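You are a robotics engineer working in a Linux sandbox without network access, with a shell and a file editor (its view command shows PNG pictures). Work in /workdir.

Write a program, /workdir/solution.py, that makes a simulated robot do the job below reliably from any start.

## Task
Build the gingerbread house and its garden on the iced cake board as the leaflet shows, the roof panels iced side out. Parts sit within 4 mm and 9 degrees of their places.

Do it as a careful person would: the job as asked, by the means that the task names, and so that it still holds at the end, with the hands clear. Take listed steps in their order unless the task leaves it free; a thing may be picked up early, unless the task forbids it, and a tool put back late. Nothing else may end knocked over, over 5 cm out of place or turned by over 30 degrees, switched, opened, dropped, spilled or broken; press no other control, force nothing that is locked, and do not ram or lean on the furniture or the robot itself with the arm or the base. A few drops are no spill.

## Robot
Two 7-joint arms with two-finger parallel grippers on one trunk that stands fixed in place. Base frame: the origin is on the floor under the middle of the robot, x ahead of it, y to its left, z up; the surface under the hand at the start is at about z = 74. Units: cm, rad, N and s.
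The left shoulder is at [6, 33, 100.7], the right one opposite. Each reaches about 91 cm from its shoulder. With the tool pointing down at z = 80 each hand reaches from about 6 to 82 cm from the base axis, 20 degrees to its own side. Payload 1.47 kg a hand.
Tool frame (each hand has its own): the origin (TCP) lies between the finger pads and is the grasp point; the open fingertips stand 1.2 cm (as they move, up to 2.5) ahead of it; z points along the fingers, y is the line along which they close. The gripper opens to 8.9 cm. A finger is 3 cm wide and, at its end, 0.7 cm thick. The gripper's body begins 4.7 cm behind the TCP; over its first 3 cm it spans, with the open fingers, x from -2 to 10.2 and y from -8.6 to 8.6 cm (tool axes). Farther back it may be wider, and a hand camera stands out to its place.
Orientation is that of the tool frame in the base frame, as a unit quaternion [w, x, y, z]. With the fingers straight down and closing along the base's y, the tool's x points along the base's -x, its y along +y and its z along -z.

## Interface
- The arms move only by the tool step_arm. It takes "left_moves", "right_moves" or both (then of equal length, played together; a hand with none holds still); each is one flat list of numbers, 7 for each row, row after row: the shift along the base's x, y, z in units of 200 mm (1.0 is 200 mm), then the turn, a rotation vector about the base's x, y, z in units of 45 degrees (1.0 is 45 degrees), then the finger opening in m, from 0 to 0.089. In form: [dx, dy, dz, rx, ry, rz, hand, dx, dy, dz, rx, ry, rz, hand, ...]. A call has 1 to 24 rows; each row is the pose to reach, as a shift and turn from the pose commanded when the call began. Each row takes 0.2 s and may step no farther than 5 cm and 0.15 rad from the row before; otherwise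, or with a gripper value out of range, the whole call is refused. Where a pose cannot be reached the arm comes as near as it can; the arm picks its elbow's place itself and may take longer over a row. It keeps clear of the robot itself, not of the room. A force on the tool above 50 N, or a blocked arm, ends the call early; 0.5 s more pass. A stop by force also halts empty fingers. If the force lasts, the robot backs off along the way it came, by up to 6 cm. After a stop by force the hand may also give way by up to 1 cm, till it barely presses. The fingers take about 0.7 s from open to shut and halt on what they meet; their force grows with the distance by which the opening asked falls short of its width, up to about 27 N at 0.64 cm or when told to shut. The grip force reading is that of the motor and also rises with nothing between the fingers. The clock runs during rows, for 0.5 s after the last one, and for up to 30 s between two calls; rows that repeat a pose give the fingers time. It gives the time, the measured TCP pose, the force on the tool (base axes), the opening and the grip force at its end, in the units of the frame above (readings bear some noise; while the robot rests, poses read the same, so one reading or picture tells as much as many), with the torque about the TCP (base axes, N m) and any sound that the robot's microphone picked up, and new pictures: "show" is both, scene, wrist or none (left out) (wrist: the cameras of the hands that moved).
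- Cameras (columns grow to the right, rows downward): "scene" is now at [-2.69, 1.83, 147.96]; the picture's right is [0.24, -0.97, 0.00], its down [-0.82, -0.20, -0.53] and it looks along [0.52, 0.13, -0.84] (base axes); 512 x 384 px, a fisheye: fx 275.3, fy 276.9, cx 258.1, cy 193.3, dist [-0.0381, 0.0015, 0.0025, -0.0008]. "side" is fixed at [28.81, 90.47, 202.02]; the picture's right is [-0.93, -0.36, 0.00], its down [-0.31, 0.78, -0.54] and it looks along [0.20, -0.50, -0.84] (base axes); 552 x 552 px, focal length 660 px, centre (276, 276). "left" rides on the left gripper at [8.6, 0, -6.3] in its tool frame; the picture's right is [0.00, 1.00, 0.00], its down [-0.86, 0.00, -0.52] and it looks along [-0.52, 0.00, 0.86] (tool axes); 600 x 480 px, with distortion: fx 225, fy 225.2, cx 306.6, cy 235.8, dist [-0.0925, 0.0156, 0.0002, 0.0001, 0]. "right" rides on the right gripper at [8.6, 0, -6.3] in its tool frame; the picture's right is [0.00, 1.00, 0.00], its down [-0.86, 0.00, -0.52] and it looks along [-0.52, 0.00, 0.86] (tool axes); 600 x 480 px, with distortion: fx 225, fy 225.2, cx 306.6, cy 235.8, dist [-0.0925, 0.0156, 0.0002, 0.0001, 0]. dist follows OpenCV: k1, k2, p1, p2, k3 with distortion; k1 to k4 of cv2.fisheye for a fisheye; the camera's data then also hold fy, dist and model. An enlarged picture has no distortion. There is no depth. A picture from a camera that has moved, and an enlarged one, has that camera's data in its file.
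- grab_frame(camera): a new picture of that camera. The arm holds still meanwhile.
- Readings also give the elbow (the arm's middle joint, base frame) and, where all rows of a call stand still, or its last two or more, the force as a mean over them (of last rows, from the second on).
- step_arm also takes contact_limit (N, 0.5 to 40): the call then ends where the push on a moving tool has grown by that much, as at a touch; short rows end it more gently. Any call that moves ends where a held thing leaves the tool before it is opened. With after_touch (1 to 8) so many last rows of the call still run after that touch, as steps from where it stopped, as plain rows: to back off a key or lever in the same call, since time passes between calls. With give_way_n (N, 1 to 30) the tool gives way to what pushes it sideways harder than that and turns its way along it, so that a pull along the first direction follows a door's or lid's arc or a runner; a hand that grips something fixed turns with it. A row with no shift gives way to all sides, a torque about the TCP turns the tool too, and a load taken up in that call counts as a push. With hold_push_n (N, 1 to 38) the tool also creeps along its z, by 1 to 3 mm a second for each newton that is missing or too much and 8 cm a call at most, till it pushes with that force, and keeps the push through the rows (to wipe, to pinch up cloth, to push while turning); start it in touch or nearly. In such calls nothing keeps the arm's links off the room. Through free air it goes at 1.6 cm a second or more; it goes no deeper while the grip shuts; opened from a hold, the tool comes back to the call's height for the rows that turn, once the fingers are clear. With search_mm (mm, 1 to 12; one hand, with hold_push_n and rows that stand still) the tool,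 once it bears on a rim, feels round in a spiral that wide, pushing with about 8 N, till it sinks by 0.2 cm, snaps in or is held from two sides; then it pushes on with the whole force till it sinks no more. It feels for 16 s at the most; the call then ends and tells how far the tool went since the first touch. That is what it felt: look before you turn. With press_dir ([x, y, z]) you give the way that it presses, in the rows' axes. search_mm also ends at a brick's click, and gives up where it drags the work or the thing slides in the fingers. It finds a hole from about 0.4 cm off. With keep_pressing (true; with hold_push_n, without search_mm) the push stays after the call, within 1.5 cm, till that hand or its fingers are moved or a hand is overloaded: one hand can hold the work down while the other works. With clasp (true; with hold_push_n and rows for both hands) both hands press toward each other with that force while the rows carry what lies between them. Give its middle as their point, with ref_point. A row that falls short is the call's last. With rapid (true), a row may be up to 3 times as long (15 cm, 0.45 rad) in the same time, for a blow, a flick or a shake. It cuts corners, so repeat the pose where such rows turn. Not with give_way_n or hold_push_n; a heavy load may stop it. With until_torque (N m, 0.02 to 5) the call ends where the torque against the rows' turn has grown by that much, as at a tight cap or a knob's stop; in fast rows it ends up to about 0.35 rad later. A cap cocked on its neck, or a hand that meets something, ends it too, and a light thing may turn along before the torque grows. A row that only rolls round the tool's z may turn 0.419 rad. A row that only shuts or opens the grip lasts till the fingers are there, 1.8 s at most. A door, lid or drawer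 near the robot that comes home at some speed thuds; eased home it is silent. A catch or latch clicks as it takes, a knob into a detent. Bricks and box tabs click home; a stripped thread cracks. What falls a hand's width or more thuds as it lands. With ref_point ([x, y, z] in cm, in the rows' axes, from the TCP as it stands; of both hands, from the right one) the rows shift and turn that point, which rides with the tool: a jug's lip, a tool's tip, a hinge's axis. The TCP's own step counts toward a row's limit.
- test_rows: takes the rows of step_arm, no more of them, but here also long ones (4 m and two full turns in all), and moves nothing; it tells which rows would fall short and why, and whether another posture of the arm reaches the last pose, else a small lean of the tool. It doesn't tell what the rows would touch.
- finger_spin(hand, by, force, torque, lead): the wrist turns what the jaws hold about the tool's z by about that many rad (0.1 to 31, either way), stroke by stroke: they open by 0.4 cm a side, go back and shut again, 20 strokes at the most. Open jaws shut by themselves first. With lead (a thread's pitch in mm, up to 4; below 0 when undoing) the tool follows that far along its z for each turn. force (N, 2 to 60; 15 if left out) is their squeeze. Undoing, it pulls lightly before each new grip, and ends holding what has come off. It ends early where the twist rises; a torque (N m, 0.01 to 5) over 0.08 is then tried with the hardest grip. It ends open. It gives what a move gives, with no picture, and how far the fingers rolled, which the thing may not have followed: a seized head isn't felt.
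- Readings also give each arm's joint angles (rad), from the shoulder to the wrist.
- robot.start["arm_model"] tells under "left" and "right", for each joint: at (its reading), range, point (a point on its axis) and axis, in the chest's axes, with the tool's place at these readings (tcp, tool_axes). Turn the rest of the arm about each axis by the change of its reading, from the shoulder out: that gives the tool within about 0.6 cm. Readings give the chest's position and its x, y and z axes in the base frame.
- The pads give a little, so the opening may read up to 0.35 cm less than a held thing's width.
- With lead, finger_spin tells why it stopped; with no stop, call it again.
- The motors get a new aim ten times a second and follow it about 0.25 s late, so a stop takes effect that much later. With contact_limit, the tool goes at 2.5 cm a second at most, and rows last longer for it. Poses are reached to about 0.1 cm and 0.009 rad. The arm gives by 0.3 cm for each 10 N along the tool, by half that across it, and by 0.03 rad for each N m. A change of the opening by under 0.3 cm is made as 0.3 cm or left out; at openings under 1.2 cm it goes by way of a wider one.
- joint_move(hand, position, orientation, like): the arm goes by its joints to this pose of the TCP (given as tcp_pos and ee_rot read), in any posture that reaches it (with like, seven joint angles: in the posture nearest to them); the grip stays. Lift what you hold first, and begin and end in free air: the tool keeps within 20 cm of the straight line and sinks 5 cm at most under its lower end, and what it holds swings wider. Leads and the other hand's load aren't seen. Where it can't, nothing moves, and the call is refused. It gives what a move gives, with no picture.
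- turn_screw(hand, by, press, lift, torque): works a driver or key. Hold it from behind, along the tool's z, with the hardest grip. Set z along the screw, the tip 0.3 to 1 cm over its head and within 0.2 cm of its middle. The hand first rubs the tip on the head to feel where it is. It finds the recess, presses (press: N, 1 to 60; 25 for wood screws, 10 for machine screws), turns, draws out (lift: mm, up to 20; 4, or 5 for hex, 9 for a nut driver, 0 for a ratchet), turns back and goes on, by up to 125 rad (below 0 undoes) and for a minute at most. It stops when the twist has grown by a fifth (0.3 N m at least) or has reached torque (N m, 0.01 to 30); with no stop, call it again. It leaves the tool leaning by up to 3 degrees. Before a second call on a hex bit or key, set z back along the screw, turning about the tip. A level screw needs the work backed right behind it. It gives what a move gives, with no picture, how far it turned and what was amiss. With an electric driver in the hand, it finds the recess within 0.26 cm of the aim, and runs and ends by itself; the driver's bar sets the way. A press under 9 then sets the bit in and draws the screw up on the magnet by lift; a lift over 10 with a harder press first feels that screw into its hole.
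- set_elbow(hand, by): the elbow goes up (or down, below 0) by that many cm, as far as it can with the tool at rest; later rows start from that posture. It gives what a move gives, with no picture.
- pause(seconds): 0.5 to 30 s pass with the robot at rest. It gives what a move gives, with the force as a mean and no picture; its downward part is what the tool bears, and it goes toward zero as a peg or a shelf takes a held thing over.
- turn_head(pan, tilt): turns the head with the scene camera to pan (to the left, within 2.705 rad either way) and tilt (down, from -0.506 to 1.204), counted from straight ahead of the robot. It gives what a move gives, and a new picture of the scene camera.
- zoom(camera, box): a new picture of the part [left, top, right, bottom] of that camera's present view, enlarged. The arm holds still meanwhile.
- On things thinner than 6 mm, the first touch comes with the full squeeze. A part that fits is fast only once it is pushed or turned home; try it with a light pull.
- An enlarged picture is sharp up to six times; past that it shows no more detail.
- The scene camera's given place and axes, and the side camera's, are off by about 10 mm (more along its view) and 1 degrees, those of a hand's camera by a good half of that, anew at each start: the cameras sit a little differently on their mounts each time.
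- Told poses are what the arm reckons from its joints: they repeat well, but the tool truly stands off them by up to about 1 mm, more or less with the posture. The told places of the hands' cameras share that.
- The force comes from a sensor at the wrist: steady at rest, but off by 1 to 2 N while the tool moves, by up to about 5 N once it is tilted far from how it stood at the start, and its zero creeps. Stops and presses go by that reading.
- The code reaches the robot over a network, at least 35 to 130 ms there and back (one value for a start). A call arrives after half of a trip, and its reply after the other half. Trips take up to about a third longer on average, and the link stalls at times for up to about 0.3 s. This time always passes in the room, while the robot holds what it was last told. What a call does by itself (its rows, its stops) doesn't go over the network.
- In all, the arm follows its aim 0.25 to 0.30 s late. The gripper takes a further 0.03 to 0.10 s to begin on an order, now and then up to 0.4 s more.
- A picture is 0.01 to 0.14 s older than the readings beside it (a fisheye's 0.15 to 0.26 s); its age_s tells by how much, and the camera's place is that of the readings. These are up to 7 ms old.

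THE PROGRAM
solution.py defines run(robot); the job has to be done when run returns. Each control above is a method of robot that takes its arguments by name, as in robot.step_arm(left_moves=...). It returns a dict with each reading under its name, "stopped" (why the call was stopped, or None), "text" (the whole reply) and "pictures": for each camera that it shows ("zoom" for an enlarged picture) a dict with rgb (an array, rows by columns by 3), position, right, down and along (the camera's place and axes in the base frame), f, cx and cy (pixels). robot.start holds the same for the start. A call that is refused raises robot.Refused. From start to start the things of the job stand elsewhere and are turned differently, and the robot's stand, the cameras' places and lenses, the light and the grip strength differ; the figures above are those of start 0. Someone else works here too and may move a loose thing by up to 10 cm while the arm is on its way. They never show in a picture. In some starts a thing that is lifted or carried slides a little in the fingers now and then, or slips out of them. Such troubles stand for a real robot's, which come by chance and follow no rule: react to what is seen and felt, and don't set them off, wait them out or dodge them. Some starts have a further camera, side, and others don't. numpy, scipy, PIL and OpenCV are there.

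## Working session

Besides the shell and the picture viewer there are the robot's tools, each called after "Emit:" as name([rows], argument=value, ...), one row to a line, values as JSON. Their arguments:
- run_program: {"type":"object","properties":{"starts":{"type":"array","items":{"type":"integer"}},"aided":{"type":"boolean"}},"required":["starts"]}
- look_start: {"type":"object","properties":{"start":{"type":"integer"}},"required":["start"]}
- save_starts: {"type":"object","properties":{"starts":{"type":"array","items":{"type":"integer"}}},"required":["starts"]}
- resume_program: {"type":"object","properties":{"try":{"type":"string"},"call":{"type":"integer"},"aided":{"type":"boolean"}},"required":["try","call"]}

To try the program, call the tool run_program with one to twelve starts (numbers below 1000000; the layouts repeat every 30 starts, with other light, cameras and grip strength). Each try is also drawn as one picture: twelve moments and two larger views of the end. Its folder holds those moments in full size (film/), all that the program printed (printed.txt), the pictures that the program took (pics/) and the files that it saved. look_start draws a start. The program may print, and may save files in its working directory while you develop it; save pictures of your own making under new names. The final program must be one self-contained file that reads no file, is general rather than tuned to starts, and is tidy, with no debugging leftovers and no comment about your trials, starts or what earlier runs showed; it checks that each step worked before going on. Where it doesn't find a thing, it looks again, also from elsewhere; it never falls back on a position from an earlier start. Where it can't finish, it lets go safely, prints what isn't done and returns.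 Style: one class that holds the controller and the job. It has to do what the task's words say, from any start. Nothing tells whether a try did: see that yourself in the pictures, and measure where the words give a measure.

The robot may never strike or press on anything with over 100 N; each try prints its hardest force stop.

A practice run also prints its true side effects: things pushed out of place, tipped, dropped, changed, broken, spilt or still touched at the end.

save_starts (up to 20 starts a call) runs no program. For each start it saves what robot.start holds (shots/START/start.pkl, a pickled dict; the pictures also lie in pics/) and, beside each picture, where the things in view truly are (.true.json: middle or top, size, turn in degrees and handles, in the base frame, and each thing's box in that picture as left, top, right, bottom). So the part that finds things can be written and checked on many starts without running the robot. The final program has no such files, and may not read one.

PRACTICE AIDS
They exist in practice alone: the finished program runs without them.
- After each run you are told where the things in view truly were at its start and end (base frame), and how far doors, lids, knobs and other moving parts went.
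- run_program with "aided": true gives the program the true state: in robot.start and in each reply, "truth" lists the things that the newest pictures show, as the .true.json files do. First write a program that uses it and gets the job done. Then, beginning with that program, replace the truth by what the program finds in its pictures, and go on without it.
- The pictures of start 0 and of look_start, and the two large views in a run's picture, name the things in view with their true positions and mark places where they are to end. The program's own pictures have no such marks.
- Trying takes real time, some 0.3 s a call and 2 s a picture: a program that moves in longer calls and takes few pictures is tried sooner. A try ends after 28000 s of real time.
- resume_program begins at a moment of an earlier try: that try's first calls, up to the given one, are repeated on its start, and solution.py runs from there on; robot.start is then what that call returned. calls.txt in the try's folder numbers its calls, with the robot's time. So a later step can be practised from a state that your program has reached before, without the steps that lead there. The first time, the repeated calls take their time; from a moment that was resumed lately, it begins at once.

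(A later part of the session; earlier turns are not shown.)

```bash
cd /workdir; cat src/a_geometry.py src/b_models.py
```

```text
"""Builds the gingerbread house and its garden on the iced cake board.

Lengths are in cm and angles in degrees. A pose is a 4 x 4 matrix. A panel's own frame has its
origin in the middle of its lower edge, x along that edge, y through the panel and z up.
"""
import contextlib
import functools
import itertools
from types import SimpleNamespace as Record

import cv2
import numpy as np
from numpy.linalg import inv, norm
from scipy.optimize import least_squares
from scipy.spatial.transform import Rotation


# ---------------------------------------------------------------- geometry

def frame(x=0.0, y=0.0, z=0.0, yaw=0.0, pitch=0.0, roll=0.0):
    pose = np.eye(4)
    pose[:3, :3] = Rotation.from_euler("ZYX", [yaw, pitch, roll], degrees=True).as_matrix()
    pose[:3, 3] = x, y, z
    return pose


def nudge(six):
    """The pose of a shift and a rotation vector, or many such."""
    rows = np.reshape(six, (-1, 6))
    poses = np.tile(np.eye(4), (len(rows), 1, 1))
    poses[:, :3, :3] = Rotation.from_rotvec(rows[:, 3:], degrees=True).as_matrix()
    poses[:, :3, 3] = rows[:, :3]
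    return poses.reshape(np.shape(six)[:-1] + (4, 4))


def six_of(pose):
    return np.r_[pose[:3, 3], Rotation.from_matrix(pose[:3, :3]).as_rotvec(degrees=True)]


def apply(pose, points):
    return np.asarray(points, float) @ pose[:3, :3].T + pose[:3, 3]


def shifted(pose, shift):
    """The pose after a shift in the base frame; many shifts give many poses."""
    offset = np.zeros(np.shape(shift)[:-1] + (4, 4))
    offset[..., :3, 3] = shift
    return pose + offset


def raised(pose, height):
    return shifted(pose, (0, 0, height))


def backed(pose, distance):
    """A tool pose, drawn back as steeply upwards as the plane between its fingers allows."""
    return shifted(pose, distance * unit((0, 0, 1) - pose[2, 1] * pose[:3, 1]))


def unit(vector):
    return np.asarray(vector, float) / np.maximum(norm(vector, axis=-1, keepdims=True), 1e-9)


def dot(a, b):
    return np.sum(a * b, axis=-1)


def heading(vector):
    return np.degrees(np.arctan2(vector[1], vector[0]))


def angle_between(a, b):
    return np.degrees(np.arctan2(norm(np.cross(a, b)), np.dot(a, b)))


def wrap(angle):
    return (angle + 180) % 360 - 180


def level(pose, height):
    """The same place and heading, but upright and at the given height."""
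    return frame(*pose[:2, 3], height, heading(pose[:3, 0]))


def hand_pose(x, y, z, turn=0.0, lean=0.0, roll=0.0):
    """Fingers down. Turn 0 has the camera towards -x; a lean below 0 lifts the camera."""
    return frame(x, y, z, turn, -lean, roll) @ np.diag([-1.0, 1.0, -1.0, 1.0])


TURNS = np.array([frame(yaw=yaw) for yaw in range(0, 360, 15)])


def prism(outline, depth, pose=np.eye(4)):
    """An outline in x and z, drawn out along y."""
    flat = np.array(outline, float)
    if np.sum(flat[:, 0] * np.roll(flat[:, 1], -1) - flat[:, 1] * np.roll(flat[:, 0], -1)) < 0:
        flat = flat[::-1]
    n = len(flat)
    verts = np.vstack([np.insert(flat, 1, y, axis=1) for y in (-depth / 2, depth / 2)])
    faces = [list(range(n)), list(range(2 * n - 1, n - 1, -1))]
    faces += [[(i + 1) % n, i, i + n, (i + 1) % n + n] for i in range(n)]
    return apply(pose, verts), faces


def lathe(profile, pose=np.eye(4), n=16, hollow=False):
    """A profile of (radius, z), turned about z."""
    turn = np.arange(n) * 2 * np.pi / n
    verts = np.array([(r * np.cos(a), r * np.sin(a), z) for r, z in profile for a in turn])
    m = len(profile)
    faces = [[k * n + i, k * n + (i + 1) % n, (k + 1) % m * n + (i + 1) % n, (k + 1) % m * n + i]
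             for k in range(m if hollow else m - 1) for i in range(n)]
    if not hollow:
        faces += [list(range(n - 1, -1, -1)), list(range((m - 1) * n, m * n))]
    return apply(pose, verts), faces


def mesh(*solids):
    verts, faces = np.zeros((0, 3)), []
    for points, loops in solids:
        faces += [np.array(loop) + len(verts) for loop in loops]
        verts = np.vstack([verts, points])
    normals = np.array([unit(np.cross(verts[f], verts[np.roll(f, -1)]).sum(0)) for f in faces])
    owner = {(a, b): k for k, f in enumerate(faces) for a, b in zip(f, np.roll(f, -1))}
    edges = np.array([(a, b, k, owner[b, a]) for (a, b), k in owner.items()])
    return Record(verts=verts, faces=faces, normals=normals, edges=edges,
                  middles=np.array([verts[f].mean(0) for f in faces]))


def grid(*axes):
    return np.stack(np.meshgrid(*axes, indexing="ij"), -1).reshape(-1, len(axes)).astype(float)


# ---------------------------------------------------------------- what the things look like

TABLE = 74.0
ICING = 1.4     # the board's top, above the table
DECK = 1.0      # a rack's top, above the table
THICK = 0.7     # every panel
RAIL = 0.6      # the height of the rails on the board

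# Logarithms of red, green and blue, counted from those of the table.
COLOURS = {name: np.float32(logs) for name, logs in {
    "table": (0.0, 0.0, 0.0), "icing": (0.4, 0.25, 0.1), "rail": (-0.25, -0.2, -0.15),
    "rack": (-0.32, -0.42, -0.48), "brown": (-0.3, -0.82, -1.25), "green": (-0.93, -0.64, -1.09),
    "red": (-0.05, -1.02, -1.05), "orange": (0.07, -0.53, -1.09), "yellow": (0.15, -0.15, -1.12),
    "purple": (-0.43, -1.0, -0.47)}.items()}


def block(x, y, z, pose=np.eye(4)):
    """A box between the given bounds."""
    outline = [(x[0], z[0]), (x[1], z[0]), (x[1], z[1]), (x[0], z[1])]
    return prism(outline, abs(y[1] - y[0]), pose @ frame(y=np.mean(y)))


def slot(pose, length, height, runs=None):
    """The rails round a panel's foot. runs gives length and middle of each piece of a broken side."""
    def rail(span, where):
        side = [(0.19, 0), (0.19, height - 0.06), (0.13, height)]
        return prism(side + [(-x, z) for x, z in side[::-1]], span, pose @ where)

    return ([rail(span, frame(x, s * 0.585, yaw=90)) for span, x in runs or [(length, 0)] for s in (-1, 1)]
            + [rail(1.5, frame(s * (length + 0.38) / 2)) for s in (-1, 1)])


def flat_kind(outline, bodies, **features):
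    """A kind of part that is known by its outline. Its cloud is a spread of points within that."""
    outline = np.float32(outline)
    low, high = outline.min(0), outline.max(0)
    area = cv2.contourArea(outline)
    spread = grid(*(np.linspace(a + 0.2, b - 0.2, int((b - a) / np.sqrt(area / 70)) + 1) for a, b in zip(low, high)))
    cloud = np.insert([point for point in spread if cv2.pointPolygonTest(outline, point, False) > 0], 1, 0, axis=1)
    return Record(bodies=bodies, cloud=cloud, area=area, size=norm(high - low), soft=False, **features)


def panel(colour, grip, entry, span, half, stands=(0,)):
    """A panel, from the right half of its outline.

    grip is the height at which the TCP holds it, entry how far it sinks into its place.
    span tells how it can be held edge to edge: the height, the turn of the hand, the width and the opening.
    stands are the turns in its own plane at which it stays upright on the table.
    """
    outline = half + [(-x, z) for x, z in half[::-1] if x > 0]
    return flat_kind(outline, [(mesh(prism(outline, THICK)), colour)], grip=grip, entry=entry, width=THICK,
                     spans=[span], stands=stands, foot=2 * max(x for x, z in half if z == 0))


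def candy_stick():
    along = frame(pitch=90)
    bands = [lathe([(0.55, x - 0.4), (0.55, x + 0.4)], along) for x in np.arange(-3, 4) * 1.57]
    bodies = [(mesh(*bands), "red"), (mesh(lathe([(0.54, -5.5), (0.54, 5.5)], along)), "icing")]
    return flat_kind([(5.2, -0.55), (5.2, 0.55), (-5.2, 0.55), (-5.2, -0.55)], bodies,
                     grip=2.0, entry=1.0, width=1.1, spans=[], stands=(0,))


def gumdrop_kind(colour):
    shape = mesh(lathe([(0.895, 0.0), (0.84, 1.15), (0.65, 1.62), (0.3, 1.8)], n=24))
    return Record(bodies=[(shape, colour)], area=2.7, size=2.4, soft=True, entry=0.27, width=1.75)


WAIST = 0.7     # the height on a gumdrop at which it is held
HEAD = [(1.03 * np.cos(a), 5.15 + 1.03 * np.sin(a)) for a in np.radians([-30, -5, 20, 45, 75])]
KINDS = {
    "wall": panel("brown", 5.7, RAIL, (3.2, 0, 6.4, 7.8),
                  [(5, 0), (5, 6.4), (4.22, 6.4), (4.02, 6.2), (4.02, 3.18), (3.18, 3.18), (3.18, 6.2), (2.98, 6.4)],
                  stands=(0, 90, -90)),
    "gable": panel("brown", 10.6, 6.4, (2.0, 90, 8.16, 8.32),
                   [(3.88, 0), (4.08, 0.2), (4.08, 3.22), (4.92, 3.22), (4.92, 0.2), (5.12, 0),
                    (6, 0), (6, 4.6), (7.2, 5.85), (6.65, 6.4), (6, 5.8), (0, 11.8)]),
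    "roof panel": panel("brown", 8.3, 2.8, (4.2, 0, 8.4, 8.9), [(5.75, 0), (5.75, 8.4)], stands=(0, 180, 90, -90)),
    "candy stick": candy_stick(),
    "tree foot": panel("green", 4.6, RAIL, (2.6, 90, 4.0, 6.2),
                       [(2.6, 0), (1.6, 2.6), (2, 2.6), (1.05, 4.95), (0.62, 4.95), (0.42, 4.75), (0.42, 2.4)]),
    "tree top": panel("green", 7.8, 5.0, (2.6, 90, 4.0, 6.2),
                      [(0.42, 2.5), (0.42, 0.2), (0.62, 0), (2.6, 0), (1.6, 2.6), (2, 2.6), (1.15, 5), (1.5, 5),
                       (0.12, 7.55)]),
    "fence": panel("brown", 3.9, RAIL, (2.05, 90, 7.0, 8.2),
                   [(3.5, 0), (3.5, 2.5), (2.8, 3.3), (2.1, 2.5), (1.4, 3.3), (0.7, 2.5), (0, 3.3)]),
    "man": panel("brown", 5.6, RAIL, (3.4, 90, 4.6, 6.0),
                 [(0, 1.55), (0.35, 0), (1.7, 0), (1.0, 2.95), (2.08, 2.9), (2.3, 3.4), (2.08, 3.95), (1.0, 4.27),
                  (0.55, 4.3)] + HEAD),
    **{f"{colour} gumdrop": gumdrop_kind(colour) for colour in ("yellow", "red", "purple", "orange")},
}
ON_RIDGE = ("roof panel", "candy stick")      # nothing guides these along the ridge
CARRIES = {"wall": "gable", "gable": "roof panel", "roof panel": "candy stick", "tree foot": "tree top"}


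def on_board(x, y, yaw=0.0):
    return frame(x, y, ICING, yaw)


def on_rack(x, y):
    return frame(x, y, DECK)


def on_slope(side):
    """A roof panel's place: its lower edge in the gables' hooks, its iced side (-y) out."""
    return on_board(6 * side, 4.5, 90 * side) @ frame(z=5.8, roll=-45) @ frame(y=-THICK / 2)


# The leaflet's steps: kind of part, its rack, where it stands there, its place on the board.
LEAFLET = [
    *[("wall", "house rack", on_rack(6.4 * s, -11.5), on_board(4.5 * s, 4.5, 90)) for s in (-1, 1)],
    *[("gable", "house rack", on_rack(0, y), on_board(0, to)) for y, to in ((6.5, 8.1), (12, 0.9))],
    *[("roof panel", "house rack", on_rack(0, y), on_slope(s)) for y, s in ((-5.5, -1), (0.3, 1))],
    ("candy stick", "house rack", frame(10.4, 3, DECK + 1.3, 90), frame(0, 4.5, ICING + 12.46, 90)),
    *[("tree foot", "garden rack", on_rack(5 * s, 6.5), on_board(11 * s, 4.5, 90)) for s in (-1, 1)],
    *[("tree top", "garden rack", on_rack(5 * s, 12), on_board(11 * s, 4.5)) for s in (-1, 1)],
    ("yellow gumdrop", None, None, on_board(-2.1, -4.3)),
    ("red gumdrop", None, None, on_board(2.1, -4.3)),
    ("purple gumdrop", None, None, on_board(-2.1, -8.9)),
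    ("orange gumdrop", None, None, on_board(2.1, -8.9)),
    *[("fence", "garden rack", on_rack(5.5 * s, -4.5), on_board(9.2 * s, -9.2)) for s in (-1, 1)],
    *[("man", "garden rack", on_rack(5 * s, 1), on_board(7 * s, -4.5)) for s in (-1, 1)],
]


def board_bodies():
    ring = [(0.985, 0), (1.365, 0), (1.365, 0.21), (1.305, 0.27), (1.045, 0.27), (0.985, 0.21)]
    broken = {"wall": [(5.5, 0)], "tree foot": [(1.9, -1.7), (1.9, 1.7)]}
    rails = []
    for kind, _, _, place in LEAFLET:
        if kind in ("wall", "tree foot", "fence", "man"):
            rails += slot(place, KINDS[kind].foot + 0.11, RAIL, broken.get(kind))
        elif "gumdrop" in kind:
            rails.append(lathe(ring, place, hollow=True))
    return [(mesh(block((-14.5, 14.5), (-11.2, 11.2), (0, ICING))), "icing"), (mesh(*rails), "rail")]


def rack_bodies(name):
    holders = [solid for kind, rack, home, _ in LEAFLET if rack == name and kind != "candy stick"
               for solid in slot(home, KINDS[kind].foot + 0.15, 0.95)]
    return [(mesh(block((-13, 13), (-15, 15), (DECK - 0.5, DECK))), "rack"), (mesh(*holders), "rack")]


def fingertip(gap):
    """How far the fingertips stand ahead of the TCP."""
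    return np.interp(gap, (3.0, 5.0, 7.0, 8.9), (2.5, 2.3, 1.9, 1.2))


def hand_solids(gap):
    """The fingers, and all that is behind them, in the tool's frame."""
    a, tip = gap / 2, fingertip(gap)
    knuckle = 5.3 + 0.8 * a, np.interp(a, (0, 1.5, 2.5, 4.45), (-3.8, -4.6, -5.2, -7.0))
    link = [(a, tip - 3.8), (a + 1.6, tip - 4.1), knuckle, (5, knuckle[1] - 2.5), (a, -4.7)]
    fingers, rest = [], []
    for side in (frame(), frame(yaw=180)):
        fingers += [block((-1.6, 1.6), (a, a + 0.68), (tip - 3.8, tip), side),
                    block((-1.0, 1.0), (a + 0.68, a + 1.3), (tip - 4.2, tip - 0.85), side)]
        rest.append(prism(link, 2.6, side @ frame(yaw=90)))
    rest += [prism([(-2.1, -4.6), (2.1, -4.6), (3.8, -16), (-3.8, -16)], 10.2),
             block((-5.5, -2.5), (-1.7, 1.7), (-11.9, -7.5))]
    return fingers, rest


CAMERA_BODY = [prism([(7.0, -7.7), (8.8, -6.0), (10.7, -8.5), (8.8, -9.7)], 4.0),
               prism([(3.4, -11.0), (7.6, -8.2), (8.4, -9.3), (3.4, -12.6)], 1.6)]


CAMERA = frame(8.6, 0, -6.3) @ frame(pitch=-31.14) @ frame(yaw=90)


def skin(shape, spacing=0.8):
    """Points along all edges of a shape."""
    ends = shape.verts[shape.edges[shape.edges[:, 0] < shape.edges[:, 1], :2]]
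    points = np.vstack([np.linspace(a, b, int(norm(b - a) / spacing) + 2) for a, b in ends])
    return points[np.unique(np.rint(points * 4), axis=0, return_index=True)[1]]


@functools.cache
def hand_skin(gap):
    fingers, rest = hand_solids(gap)
    return skin(mesh(*fingers)), skin(mesh(*rest, *CAMERA_BODY))
```

```bash
cd /workdir; cat src/c_vision.py src/d_head.py src/e_move.py
```

```text
# ---------------------------------------------------------------- pictures

def chroma(logs):
    return logs - logs.mean(-1, keepdims=True)


def project(view, points):
    return points[..., :2] / np.maximum(points[..., 2:], 0.1) * view.f + view.centre


def sample(image, pixels, how=cv2.INTER_LINEAR):
    """The image's values at pixels of any shape."""
    flat = np.clip(pixels.reshape(-1, 2), -9, 9999).astype(np.float32)
    padded = np.vstack([flat, np.zeros((1024 - len(flat) % 1024, 2), np.float32)]).reshape(-1, 1024, 2)
    values = cv2.remap(image, padded, None, how, borderMode=cv2.BORDER_REPLICATE)
    return values.reshape(-1, *image.shape[2:])[:len(flat)].reshape(pixels.shape[:-1] + image.shape[2:])


def inside(view, pixels, border=0):
    return np.all((pixels >= border) & (pixels <= np.array(view.size) - 1 - border), axis=-1)


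def render(view, bodies):
    """Inverse depth and the index of the nearest body, for (shape, pose in the camera) pairs."""
    near, owner = np.zeros(view.size[::-1]), np.full(view.size[::-1], -1, np.int16)
    for index, (shape, pose) in enumerate(bodies):
        verts = apply(pose, shape.verts)
        pixels = project(view, verts)
        x0, y0 = np.clip(pixels.min(0), 0, view.size).astype(int)
        x1, y1 = np.clip(pixels.max(0) + 2, 0, view.size).astype(int)
        if verts[:, 2].max() < 1 or x1 <= x0 or y1 <= y0:
            continue
        normals = shape.normals @ pose[:3, :3].T
        middles = apply(pose, shape.middles)
        offsets = np.sum(normals * middles, axis=1)
        corners = np.rint((pixels - (x0, y0)) * 8).astype(np.int32)
        faces = np.full((y1 - y0, x1 - x0), -1, np.int32)
        order = np.argsort(-norm(middles, axis=1))
        for i in order[offsets[order] < -1e-6]:
            cv2.fillPoly(faces, [corners[shape.faces[i]]], int(i), shift=3)
        rows, columns = np.nonzero(faces >= 0)
        face, rows, columns = faces[rows, columns], rows + y0, columns + x0
        a, b, c = (normals / np.minimum(offsets, -1e-6)[:, None]).T
        depth = (a[face] * (columns - view.centre[0]) + b[face] * (rows - view.centre[1])) / view.f + c[face]
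        depth = np.minimum(depth, 1 / max(verts[:, 2].min(), 0.1))
        wins = depth > near[rows, columns]
        near[rows[wins], columns[wins]] = depth[wins]
        owner[rows[wins], columns[wins]] = index
    return near, owner


def outline_points(view, shape, pose, spacing=4.0):
    """Points of the shape on its outline as the camera sees it, and the outward way in the picture."""
    verts = apply(pose, shape.verts)
    facing = np.sum((shape.normals @ pose[:3, :3].T) * apply(pose, shape.middles), axis=1) < 0
    edges = shape.edges[facing[shape.edges[:, 2]] & ~facing[shape.edges[:, 3]], :2]
    edges = edges[verts[edges, 2].min(1) > 1]
    run = project(view, verts[edges[:, 1]]) - project(view, verts[edges[:, 0]])
    length = norm(run, axis=1)
    count = np.minimum(np.ceil(length / spacing - 0.25), 150).astype(int)
    k = np.repeat(np.arange(len(edges)), count)
    share = ((np.arange(len(k)) - np.repeat(np.cumsum(count) - count, count) + 0.5) / count[k])[:, None]
    points = shape.verts[edges[k, 0]] * (1 - share) + shape.verts[edges[k, 1]] * share
    return points, run[k, ::-1] / length[k, None] * (-1, 1)


def find_edges(view, pixels, outward, contrast, reach):
    """How far outward the given change of colour lies from each pixel, and how much of it is there."""
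    steps = np.arange(-reach - 3.0, reach + 4)
    line = pixels[:, None] + steps[:, None] * outward[:, None]
    across = (outward[:, ::-1] * (1, -1))[:, None]
    logs = sum(sample(view.logs, line + side * across) for side in (-1.2, 0, 1.2)) / 3
    profile = np.einsum("nsc,nc->ns", logs, contrast / np.sum(contrast ** 2, axis=1, keepdims=True))
    drop = (profile[:, :-4] + profile[:, 1:-3] - profile[:, 3:-1] - profile[:, 4:]) / 2
    offsets = steps[2:-2]
    merit = np.minimum(drop, 0.6 + 0.2 * drop) * (1 - 0.5 * (offsets / (reach + 1)) ** 2)
    peak = (drop[:, 1:-1] >= drop[:, :-2]) & (drop[:, 1:-1] >= drop[:, 2:])
    best = np.argmax(merit[:, 1:-1] * peak, axis=1) + 1
    rows = np.arange(len(pixels))
    before, at, after = (drop[rows, best + d] for d in (-1, 0, 1))
    fine = np.clip(0.5 * (before - after) / np.minimum(before - 2 * at + after, -1e-6), -0.5, 0.5)
    return offsets[best] + fine, at * peak[rows, best - 1]


def solve(residual, x, slack, scale, steps=4):
    """Least squares that discounts outliers. Each unknown is expected within its slack of 0."""
    for _ in range(steps):
        errors = residual(x)
        slopes = np.column_stack([(residual(x + 1e-4 * e) - errors) / 1e-4 for e in np.eye(len(x))])
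        weighted = slopes.T / (1 + (errors / scale) ** 2) / (2 * scale) ** 2
        x = x - np.linalg.solve(weighted @ slopes + np.diag(slack ** -2.0), weighted @ errors + x / slack ** 2)
    return x


def likeness(logs, names):
    """For each pixel, how much it looks like each of the named colours."""
    shares = []
    for name in names:
        wanted = COLOURS[name]
        spread = 0.06 + 0.25 * norm(chroma(wanted))
        misfit = (np.sum(chroma(logs - wanted) ** 2, axis=-1) / spread ** 2
                  + ((logs - wanted).mean(-1) / 0.45) ** 2)
        shares.append(np.exp(-misfit))
    return np.stack(shares, -1) / (sum(shares) + 0.02)[..., None]


# The plan of the table: a picture from far above, in which x runs along the rows.
CELL = 0.25
PLAN = Record(size=(480, 760), f=1e5 / CELL, centre=np.array([0.0, 380.0]))
FROM_ABOVE = frame(z=1e5 + TABLE, roll=180)


def on_plan(points):
    return points[..., :2] * (1, -1) / CELL + PLAN.centre


def plan_points(every=1):
    rows, columns = np.mgrid[:PLAN.size[1]:every, :PLAN.size[0]:every]
    return np.stack([columns * CELL, (PLAN.centre[1] - rows) * CELL, np.full(rows.shape, TABLE)], -1)


def disc(radius):
    """An element for growing and shrinking areas by a radius in pixels."""
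    return cv2.getStructuringElement(cv2.MORPH_ELLIPSE, (2 * int(round(radius)) + 1,) * 2)


# ---------------------------------------------------------------- the job

class Trouble(Exception):
    """A step did not go as it should."""


class OutOfReach(Trouble):
    """A part or its place cannot be reached where the board and the racks now stand."""


class Builder:
    """Moves the two arms, keeps track of every thing by the hand cameras, and does the job."""

    def __init__(self, robot):
        self.robot = robot
        self.state = robot.start
        self.hands = [Record(name=name, side=side, shoulder=np.array([6.0, 33.0 * side, 100.7]), gap=8.9,
                             mount=np.zeros(6), tint=None, lens=robot.start["pictures"][name],
                             rest=hand_pose(*rest, 106, 180))
                      for name, side, rest in (("left", 1, (30, 60)), ("right", -1, (36, -46)))]
        self.left, self.right = self.hands
        self.board = Record(name="board", bodies=board_bodies(), on=None, local=None)
        racks = {name: Record(name=name, bodies=rack_bodies(name), on=None, local=None, hand=hand)
                 for name, hand in (("house rack", self.left), ("garden rack", self.right))}
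        self.plates = [self.board, *racks.values()]
        self.parts = [Record(name=kind, **vars(KINDS[kind]), on=racks.get(rack), local=home,
                             rack=racks.get(rack), home=home, place=place, near=None,
                             loose=rack is None, stuck=False, done=False)
                      for kind, rack, home, place in LEAFLET]
        self.chance = np.random.default_rng(0)
        self.strength = None    # what the grip force reads with empty fingers shut
        self.table = None       # on the plan: where the table is
        self.barred = None      # on the plan: where something tall may be
        self.drawn = []         # the plates that were drawn nearer, in that order, each with where it stood
        self.busy = None        # the hand that is out of its rest

    # ------------------------------------------------------------ where things are

    def tool(self, hand):
        w, x, y, z = self.state[f"{hand.name}_ee_rot"]
        pose = frame(*self.state[f"{hand.name}_tcp_pos"])
        pose[:3, :3] = Rotation.from_quat([x, y, z, w]).as_matrix()
        return pose

    def opening(self, hand):
        return self.state[f"{hand.name}_opening"]

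    def grip_force(self, hand):
        return self.state[f"{hand.name}_grasp_force"]

    def load(self, hand):
        return next((part for part in self.parts if part.on is hand), None)

    def held(self, thing):
        return thing.on is self.left or thing.on is self.right

    def pose(self, thing, view=None):
        """A thing's pose: it rests on the table, on another thing or in a hand."""
        if thing.on is None:
            return thing.local
        if self.held(thing):
            own = view is not None and view.hand is thing.on
            return (view.camera @ inv(CAMERA) if own else self.tool(thing.on)) @ thing.local
        return self.pose(thing.on) @ thing.local

    def attach(self, thing, carrier, pose=None):
        """From now on the thing goes with this carrier."""
        pose = self.pose(thing) if pose is None else pose
        thing.on, thing.local = carrier, np.eye(4)
        thing.local = inv(self.pose(thing)) @ pose

    def lose(self, part):
        """From now on it is only known near which point a part should be."""
        if part.local is not None:
            part.near = self.middle(part)
            part.near[2] = self.floor_at(part.near) + 0.8
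        part.on, part.local, part.loose = None, None, True

    def middle(self, thing):
        corners = self.extent(thing)
        return (corners.min(0) + corners.max(0)) / 2

    def known(self):
        return [thing for thing in self.plates + self.parts if thing.local is not None
                and (thing.on is None or self.held(thing) or thing.on.local is not None)]

    def extent(self, thing):
        """The corners of a thing, in the base frame."""
        return apply(self.pose(thing), np.vstack([shape.verts for shape, _ in thing.bodies]))

    def relief(self, *without):
        """Heights over the plan: as they are, widened a little, and widened for free travel."""
        near, _ = render(PLAN, [(shape, FROM_ABOVE @ self.pose(thing)) for thing in self.known()
                                if not self.held(thing) and not any(thing is other for other in without)
                                for shape, _ in thing.bodies])
        heights = np.float32(np.maximum(FROM_ABOVE[2, 3] - 1 / np.maximum(near, 1e-9), TABLE))
        if self.barred is not None:
            heights[self.barred] = TABLE + 34
        wide = cv2.dilate(heights, disc(1.75 / CELL))
        for part in self.parts:
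            if part.local is None and part.near is not None and not part.soft:
                around = norm((plan_points() - part.near)[..., :2], axis=-1) < part.size / 2 + 3
                wide[around] = np.maximum(wide[around], part.near[2] + 0.7 * part.size)
        return Record(exact=heights, tight=cv2.dilate(heights, disc(1)), wide=wide)

    @staticmethod
    def headroom(heights, points):
        return np.min(points[:, 2] - sample(heights, on_plan(points), cv2.INTER_NEAREST))

    def carrier_at(self, point):
        """The plate under a point, if any."""
        for plate in self.plates:
            half = plate.bodies[0][0].verts.max(0)
            if np.all(np.abs(apply(inv(plate.local), point)[:2]) < half[:2]):
                return plate
        return None

    def floor_at(self, point):
        plate = self.carrier_at(point)
        return TABLE + (0 if plate is None else plate.bodies[0][0].verts[:, 2].max())

    # ------------------------------------------------------------ what the arms can do

    @staticmethod
    def wrist(hand, pose):
        """The arm at one or many tool poses, with its elbow up.

        Of the tool, pitch counts from straight up, bend from the forearm, and skew out of the arm's plane.
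        """
        x, y, axis, tcp = np.moveaxis(pose[..., :3, :], -1, 0)
        flange = tcp - 24.7 * axis
        outward = unit((flange - hand.shoulder) * (1, 1, 0))
        offset = unit(np.cross(np.cross(outward, (0, 0, 1)), axis))
        centre = flange - 7.6 * offset
        span = centre - hand.shoulder
        stretch, apart = norm(span, axis=-1), dot(span, outward)
        forearm = np.arctan2(apart, span[..., 2]) + np.arccos(np.clip((stretch ** 2 + 347) / (70.2 * stretch), -1, 1))
        pitch = np.degrees(np.arctan2(dot(axis, outward), axis[..., 2])) % 360
        return Record(flange=flange, centre=centre, outward=outward, stretch=stretch, apart=apart, pitch=pitch,
                      bend=pitch - np.degrees(forearm) - 12.75,
                      skew=abs(np.degrees(np.arcsin(np.cross(outward, axis)[..., 2]))),
                      twist=np.degrees(np.arctan2(-dot(offset, y), dot(offset, x))))

    def strain(self, hand, pose):
        """How awkward a tool pose is for an arm; infinite where it is out of reach."""
        wrist = self.wrist(hand, pose)
        room = np.min([norm(wrist.flange[..., :2] - hand.shoulder[:2] * (1, across), axis=-1) for across in (0, -1)], axis=0)
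        excess = [(wrist.stretch - 59) / 2.5, (27 - wrist.apart) / 5, (abs(wrist.twist) - 115) / 20,
                  (wrist.pitch - 205) / 20, (15 + wrist.skew / 2 - wrist.bend) / 15, (wrist.skew - 35) / 15,
                  (29 - room) / 4]
        reached = ((wrist.stretch < 64) & (wrist.apart > 17) & (abs(wrist.twist) < 162) & (wrist.pitch < 235)
                   & (wrist.bend > -25) & (wrist.skew < 10 + 1.6 * np.maximum(wrist.bend, 0)) & (room > 22))
        return np.where(reached, np.sum(np.maximum(excess, 0) ** 2, axis=0), np.inf)

    def arm_points(self, hand, pose):
        """Points under the wrist and the forearm. A skewed wrist is less well known, and gets more room."""
        wrist = self.wrist(hand, pose)
        back = 9 * unit(hand.shoulder + (0, 0, 14) - wrist.centre)
        centres = [wrist.flange + 5 * pose[:3, 2], wrist.flange, (wrist.flange + wrist.centre) / 2,
                   wrist.centre, wrist.centre + back, wrist.centre + 2 * back]
        spread = grid(*[np.linspace(-0.7, 0.7, 5)] * 2)
        shell = np.column_stack([spread, -np.sqrt(1 - np.sum(spread ** 2, axis=1))])
        return (np.array(centres)[:, None] + (6.3 + wrist.skew / 15) * shell).reshape(-1, 3)

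    def within_reach(self, hand, pose):
        """The pose, drawn in towards the shoulder as far as the arm needs."""
        while (wrist := self.wrist(hand, pose)).stretch > 63.5:
            pose = shifted(pose, -0.5 * wrist.outward)
        return pose

    def shaft(self, hand, pose, rise):
        """The way up from a pose. It bends towards the shoulder where the arm is at full stretch."""
        drift = norm((self.within_reach(hand, raised(pose, rise)) - pose)[:2, 3])
        return [self.within_reach(hand, raised(pose, step)) for step in np.linspace(0, rise, int(drift / 0.9) + 2)[1:]]

    def crowding(self, hand, pose, gap, relief, fingers=True):
        """How close the hand comes to other things; infinite where it would touch them, there or on its way down."""
        tips, body = (apply(pose, points) for points in hand_skin(gap))
        if (self.headroom(relief.tight, body) < 0.3 or self.headroom(relief.wide, self.arm_points(hand, pose)) < 0.5
                or fingers and self.headroom(relief.tight, tips) < 0.05):
            return np.inf
        for above in self.shaft(hand, pose, 16):
            drift = (above - pose)[:3, 3] * (1, 1, 0)
            points = apply(shifted(above, 0.7 * unit(drift)), np.vstack(hand_skin(gap)))
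            if drift.any() and self.headroom(relief.tight, points) < 1.5:
                return np.inf
        return (2 * np.clip(1.5 - self.headroom(relief.wide, body), 0, 1.5)
                + fingers * np.clip(-self.headroom(relief.wide, tips), 0, 1))

    # ------------------------------------------------------------ moving

    def play(self, hand, start, poses, **options):
        """Sends tool poses as rows, counted from start. Tells whether something stopped them."""
        for first in range(0, len(poses), 24):
            rows = [[*(pose[:3, 3] - start[:3, 3]) / 20, *six_of(pose @ inv(start))[3:] / 45, hand.gap / 100]
                    for pose in poses[first:first + 24]]
            self.state = self.robot.step_arm(**{f"{hand.name}_moves": np.ravel(rows).tolist()}, **options)
            self.check_load(hand)
            if self.state["stopped"]:
                return True
            start = poses[first:first + 24][-1]
        return False

    def check_load(self, hand):
        """Makes sure that a held part is still between the fingers."""
        part = self.load(hand)
        if part is None:
            return
        slack = self.grip_force(hand) < 1 and self.opening(hand) < hand.gap + 0.07
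        if "left the tool" in (self.state["stopped"] or "") or (slack if part.soft else self.opening(hand) < 0.3):
            self.lose(part)
            self.grip(hand, 3.0)
            raise Trouble(f"the {part.name} has slipped out of the fingers")

    def between(self, hand, start, goal, shares):
        """Poses from start to goal, turned the way round that the last joint allows."""
        swing = unit(np.cross(start[:3, 2], goal[:3, 2])) * angle_between(start[:3, 2], goal[:3, 2])
        wanted = self.wrist(hand, goal).twist - self.wrist(hand, start).twist
        spin = heading((inv(nudge(np.r_[0, 0, 0, swing]) @ start) @ goal)[:3, 0])
        if abs(spin) > 20:
            spin = wanted + wrap(spin - wanted)
        shift = goal[:3, 3] - start[:3, 3]
        poses = []
        for share in shares(norm(shift), np.hypot(norm(swing), spin)):
            pose = nudge(np.r_[0, 0, 0, share * swing]) @ start @ frame(yaw=share * spin)
            pose[:3, 3] = start[:3, 3] + share * shift
            poses.append(pose)
        return poses

    def glide(self, hand, *goals, stride=4.0, rest=0, **options):
        """Moves straight from goal to goal, easing in and out. Tells whether something stopped it."""
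        def eased(distance, turn):
            count = int(np.ceil(1.5 * max(distance / stride, turn / 7.2))) + (distance > 0.5)
            share = np.arange(1, count + 1) / max(count, 1)
            return share * share * (3 - 2 * share)

        start = self.tool(hand)
        poses = []
        for origin, goal in zip((start, *goals), goals):
            poses += self.between(hand, origin, goal, eased)
        return self.play(hand, start, poses + [goals[-1]] * rest, **options)

    def feel(self, hand, goal, limit, step):
        """Goes slowly to a pose, in pieces that each aim anew, till it meets a force. Tells whether it did."""
        def even(distance, turn):
            count = max(1, int(np.ceil(max(distance / step, turn / 2))))
            return np.arange(1, count + 1) / count

        line = self.between(hand, self.tool(hand), goal, even)
        for first in range(0, len(line), 16):
            start = self.tool(hand)
            poses = self.between(hand, start, line[first:first + 16][-1], even)
            if self.play(hand, start, poses + poses[-1:], contact_limit=limit):
                return True
        return False

    def servo(self, hand, goal, within=0.05):
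        """Brings the tool to a pose close by, as exactly as it reads."""
        for _ in range(3):
            self.glide(hand, goal, rest=2)
            miss = six_of(inv(goal) @ self.tool(hand))
            if norm(miss[:2]) < within and norm(miss[3:]) < 8 * within:
                break

    def lift(self, hand, height, **options):
        return self.glide(hand, self.within_reach(hand, raised(self.tool(hand), height)), **options)

    def grip(self, hand, gap):
        hand.gap = gap
        self.play(hand, np.eye(4), [np.eye(4)] * 2)
        return self.opening(hand)

    def fold(self, hand, pose):
        """Goes by the joints to a pose high over the table, with the elbow up and the wrist unwound."""
        wrist = self.wrist(hand, pose)
        like = np.radians([-hand.side * heading(wrist.outward), -10, 0, 125, 0, wrist.bend, -hand.side * wrist.twist])
        x, y, z, w = Rotation.from_matrix(pose[:3, :3]).as_quat()
        self.state = self.robot.joint_move(hand=hand.name, position=pose[:3, 3].tolist(), orientation=[w, x, y, z],
                                           like=like.tolist())

    def travel(self, hand, goal, rest=0):
        """Takes the hand, with its load, over everything to a pose in free air."""
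        if self.busy is not hand:
            self.withdraw()
            self.busy = hand
        relief = self.relief()
        part = self.load(hand)
        load = [apply(part.local, skin(shape)) for shape, _ in part.bodies] if part else []
        points = np.vstack(hand_skin(hand.gap))

        def clear(pose):
            sagged = [apply(raised(pose, -2.5), body) for body in load]
            return self.headroom(relief.wide, np.vstack([apply(pose, points), self.arm_points(hand, pose), *sagged])) > 1.5

        def even(distance, turn):
            return np.linspace(0, 1, int(max(distance / 2, turn / 10)) + 2)

        def lifted(pose, height):
            return self.shaft(hand, pose, max(0, height - pose[2, 3]))

        for _ in range(2):
            if abs(self.state[f"{hand.name}_joint angles"][2]) > 0.5:
                self.state = self.robot.set_elbow(hand=hand.name, by=15)
            start = self.tool(hand)
            for height in np.arange(min(start[2, 3], goal[2, 3]), 118, 2.0):
                up, down = lifted(start, height), lifted(goal, height)[::-1]
                way = self.between(hand, up[-1], down[0], even)
                wrists = self.wrist(hand, np.array(way))
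                if np.all(wrists.skew < 12 + 2 * np.maximum(wrists.bend, 0)) and all(map(clear, way)):
                    break
            if self.glide(hand, *up, *down, goal, stride=3.0 if load else 4.5, rest=rest):
                raise Trouble(f"the {hand.name} hand was stopped on its way")
            miss = six_of(inv(goal) @ self.tool(hand))
            if norm(miss[:3]) < 0.6 and norm(miss[3:]) < 3:
                return
            self.glide(hand, *lifted(self.tool(hand), 106))
            self.fold(hand, hand.rest)
        raise Trouble(f"the {hand.name} hand did not get where it should")

    def withdraw(self):
        """Takes the working hand back to its rest, out of the other one's way."""
        if self.busy is not None:
            self.travel(self.busy, self.busy.rest)
            self.busy = None
```

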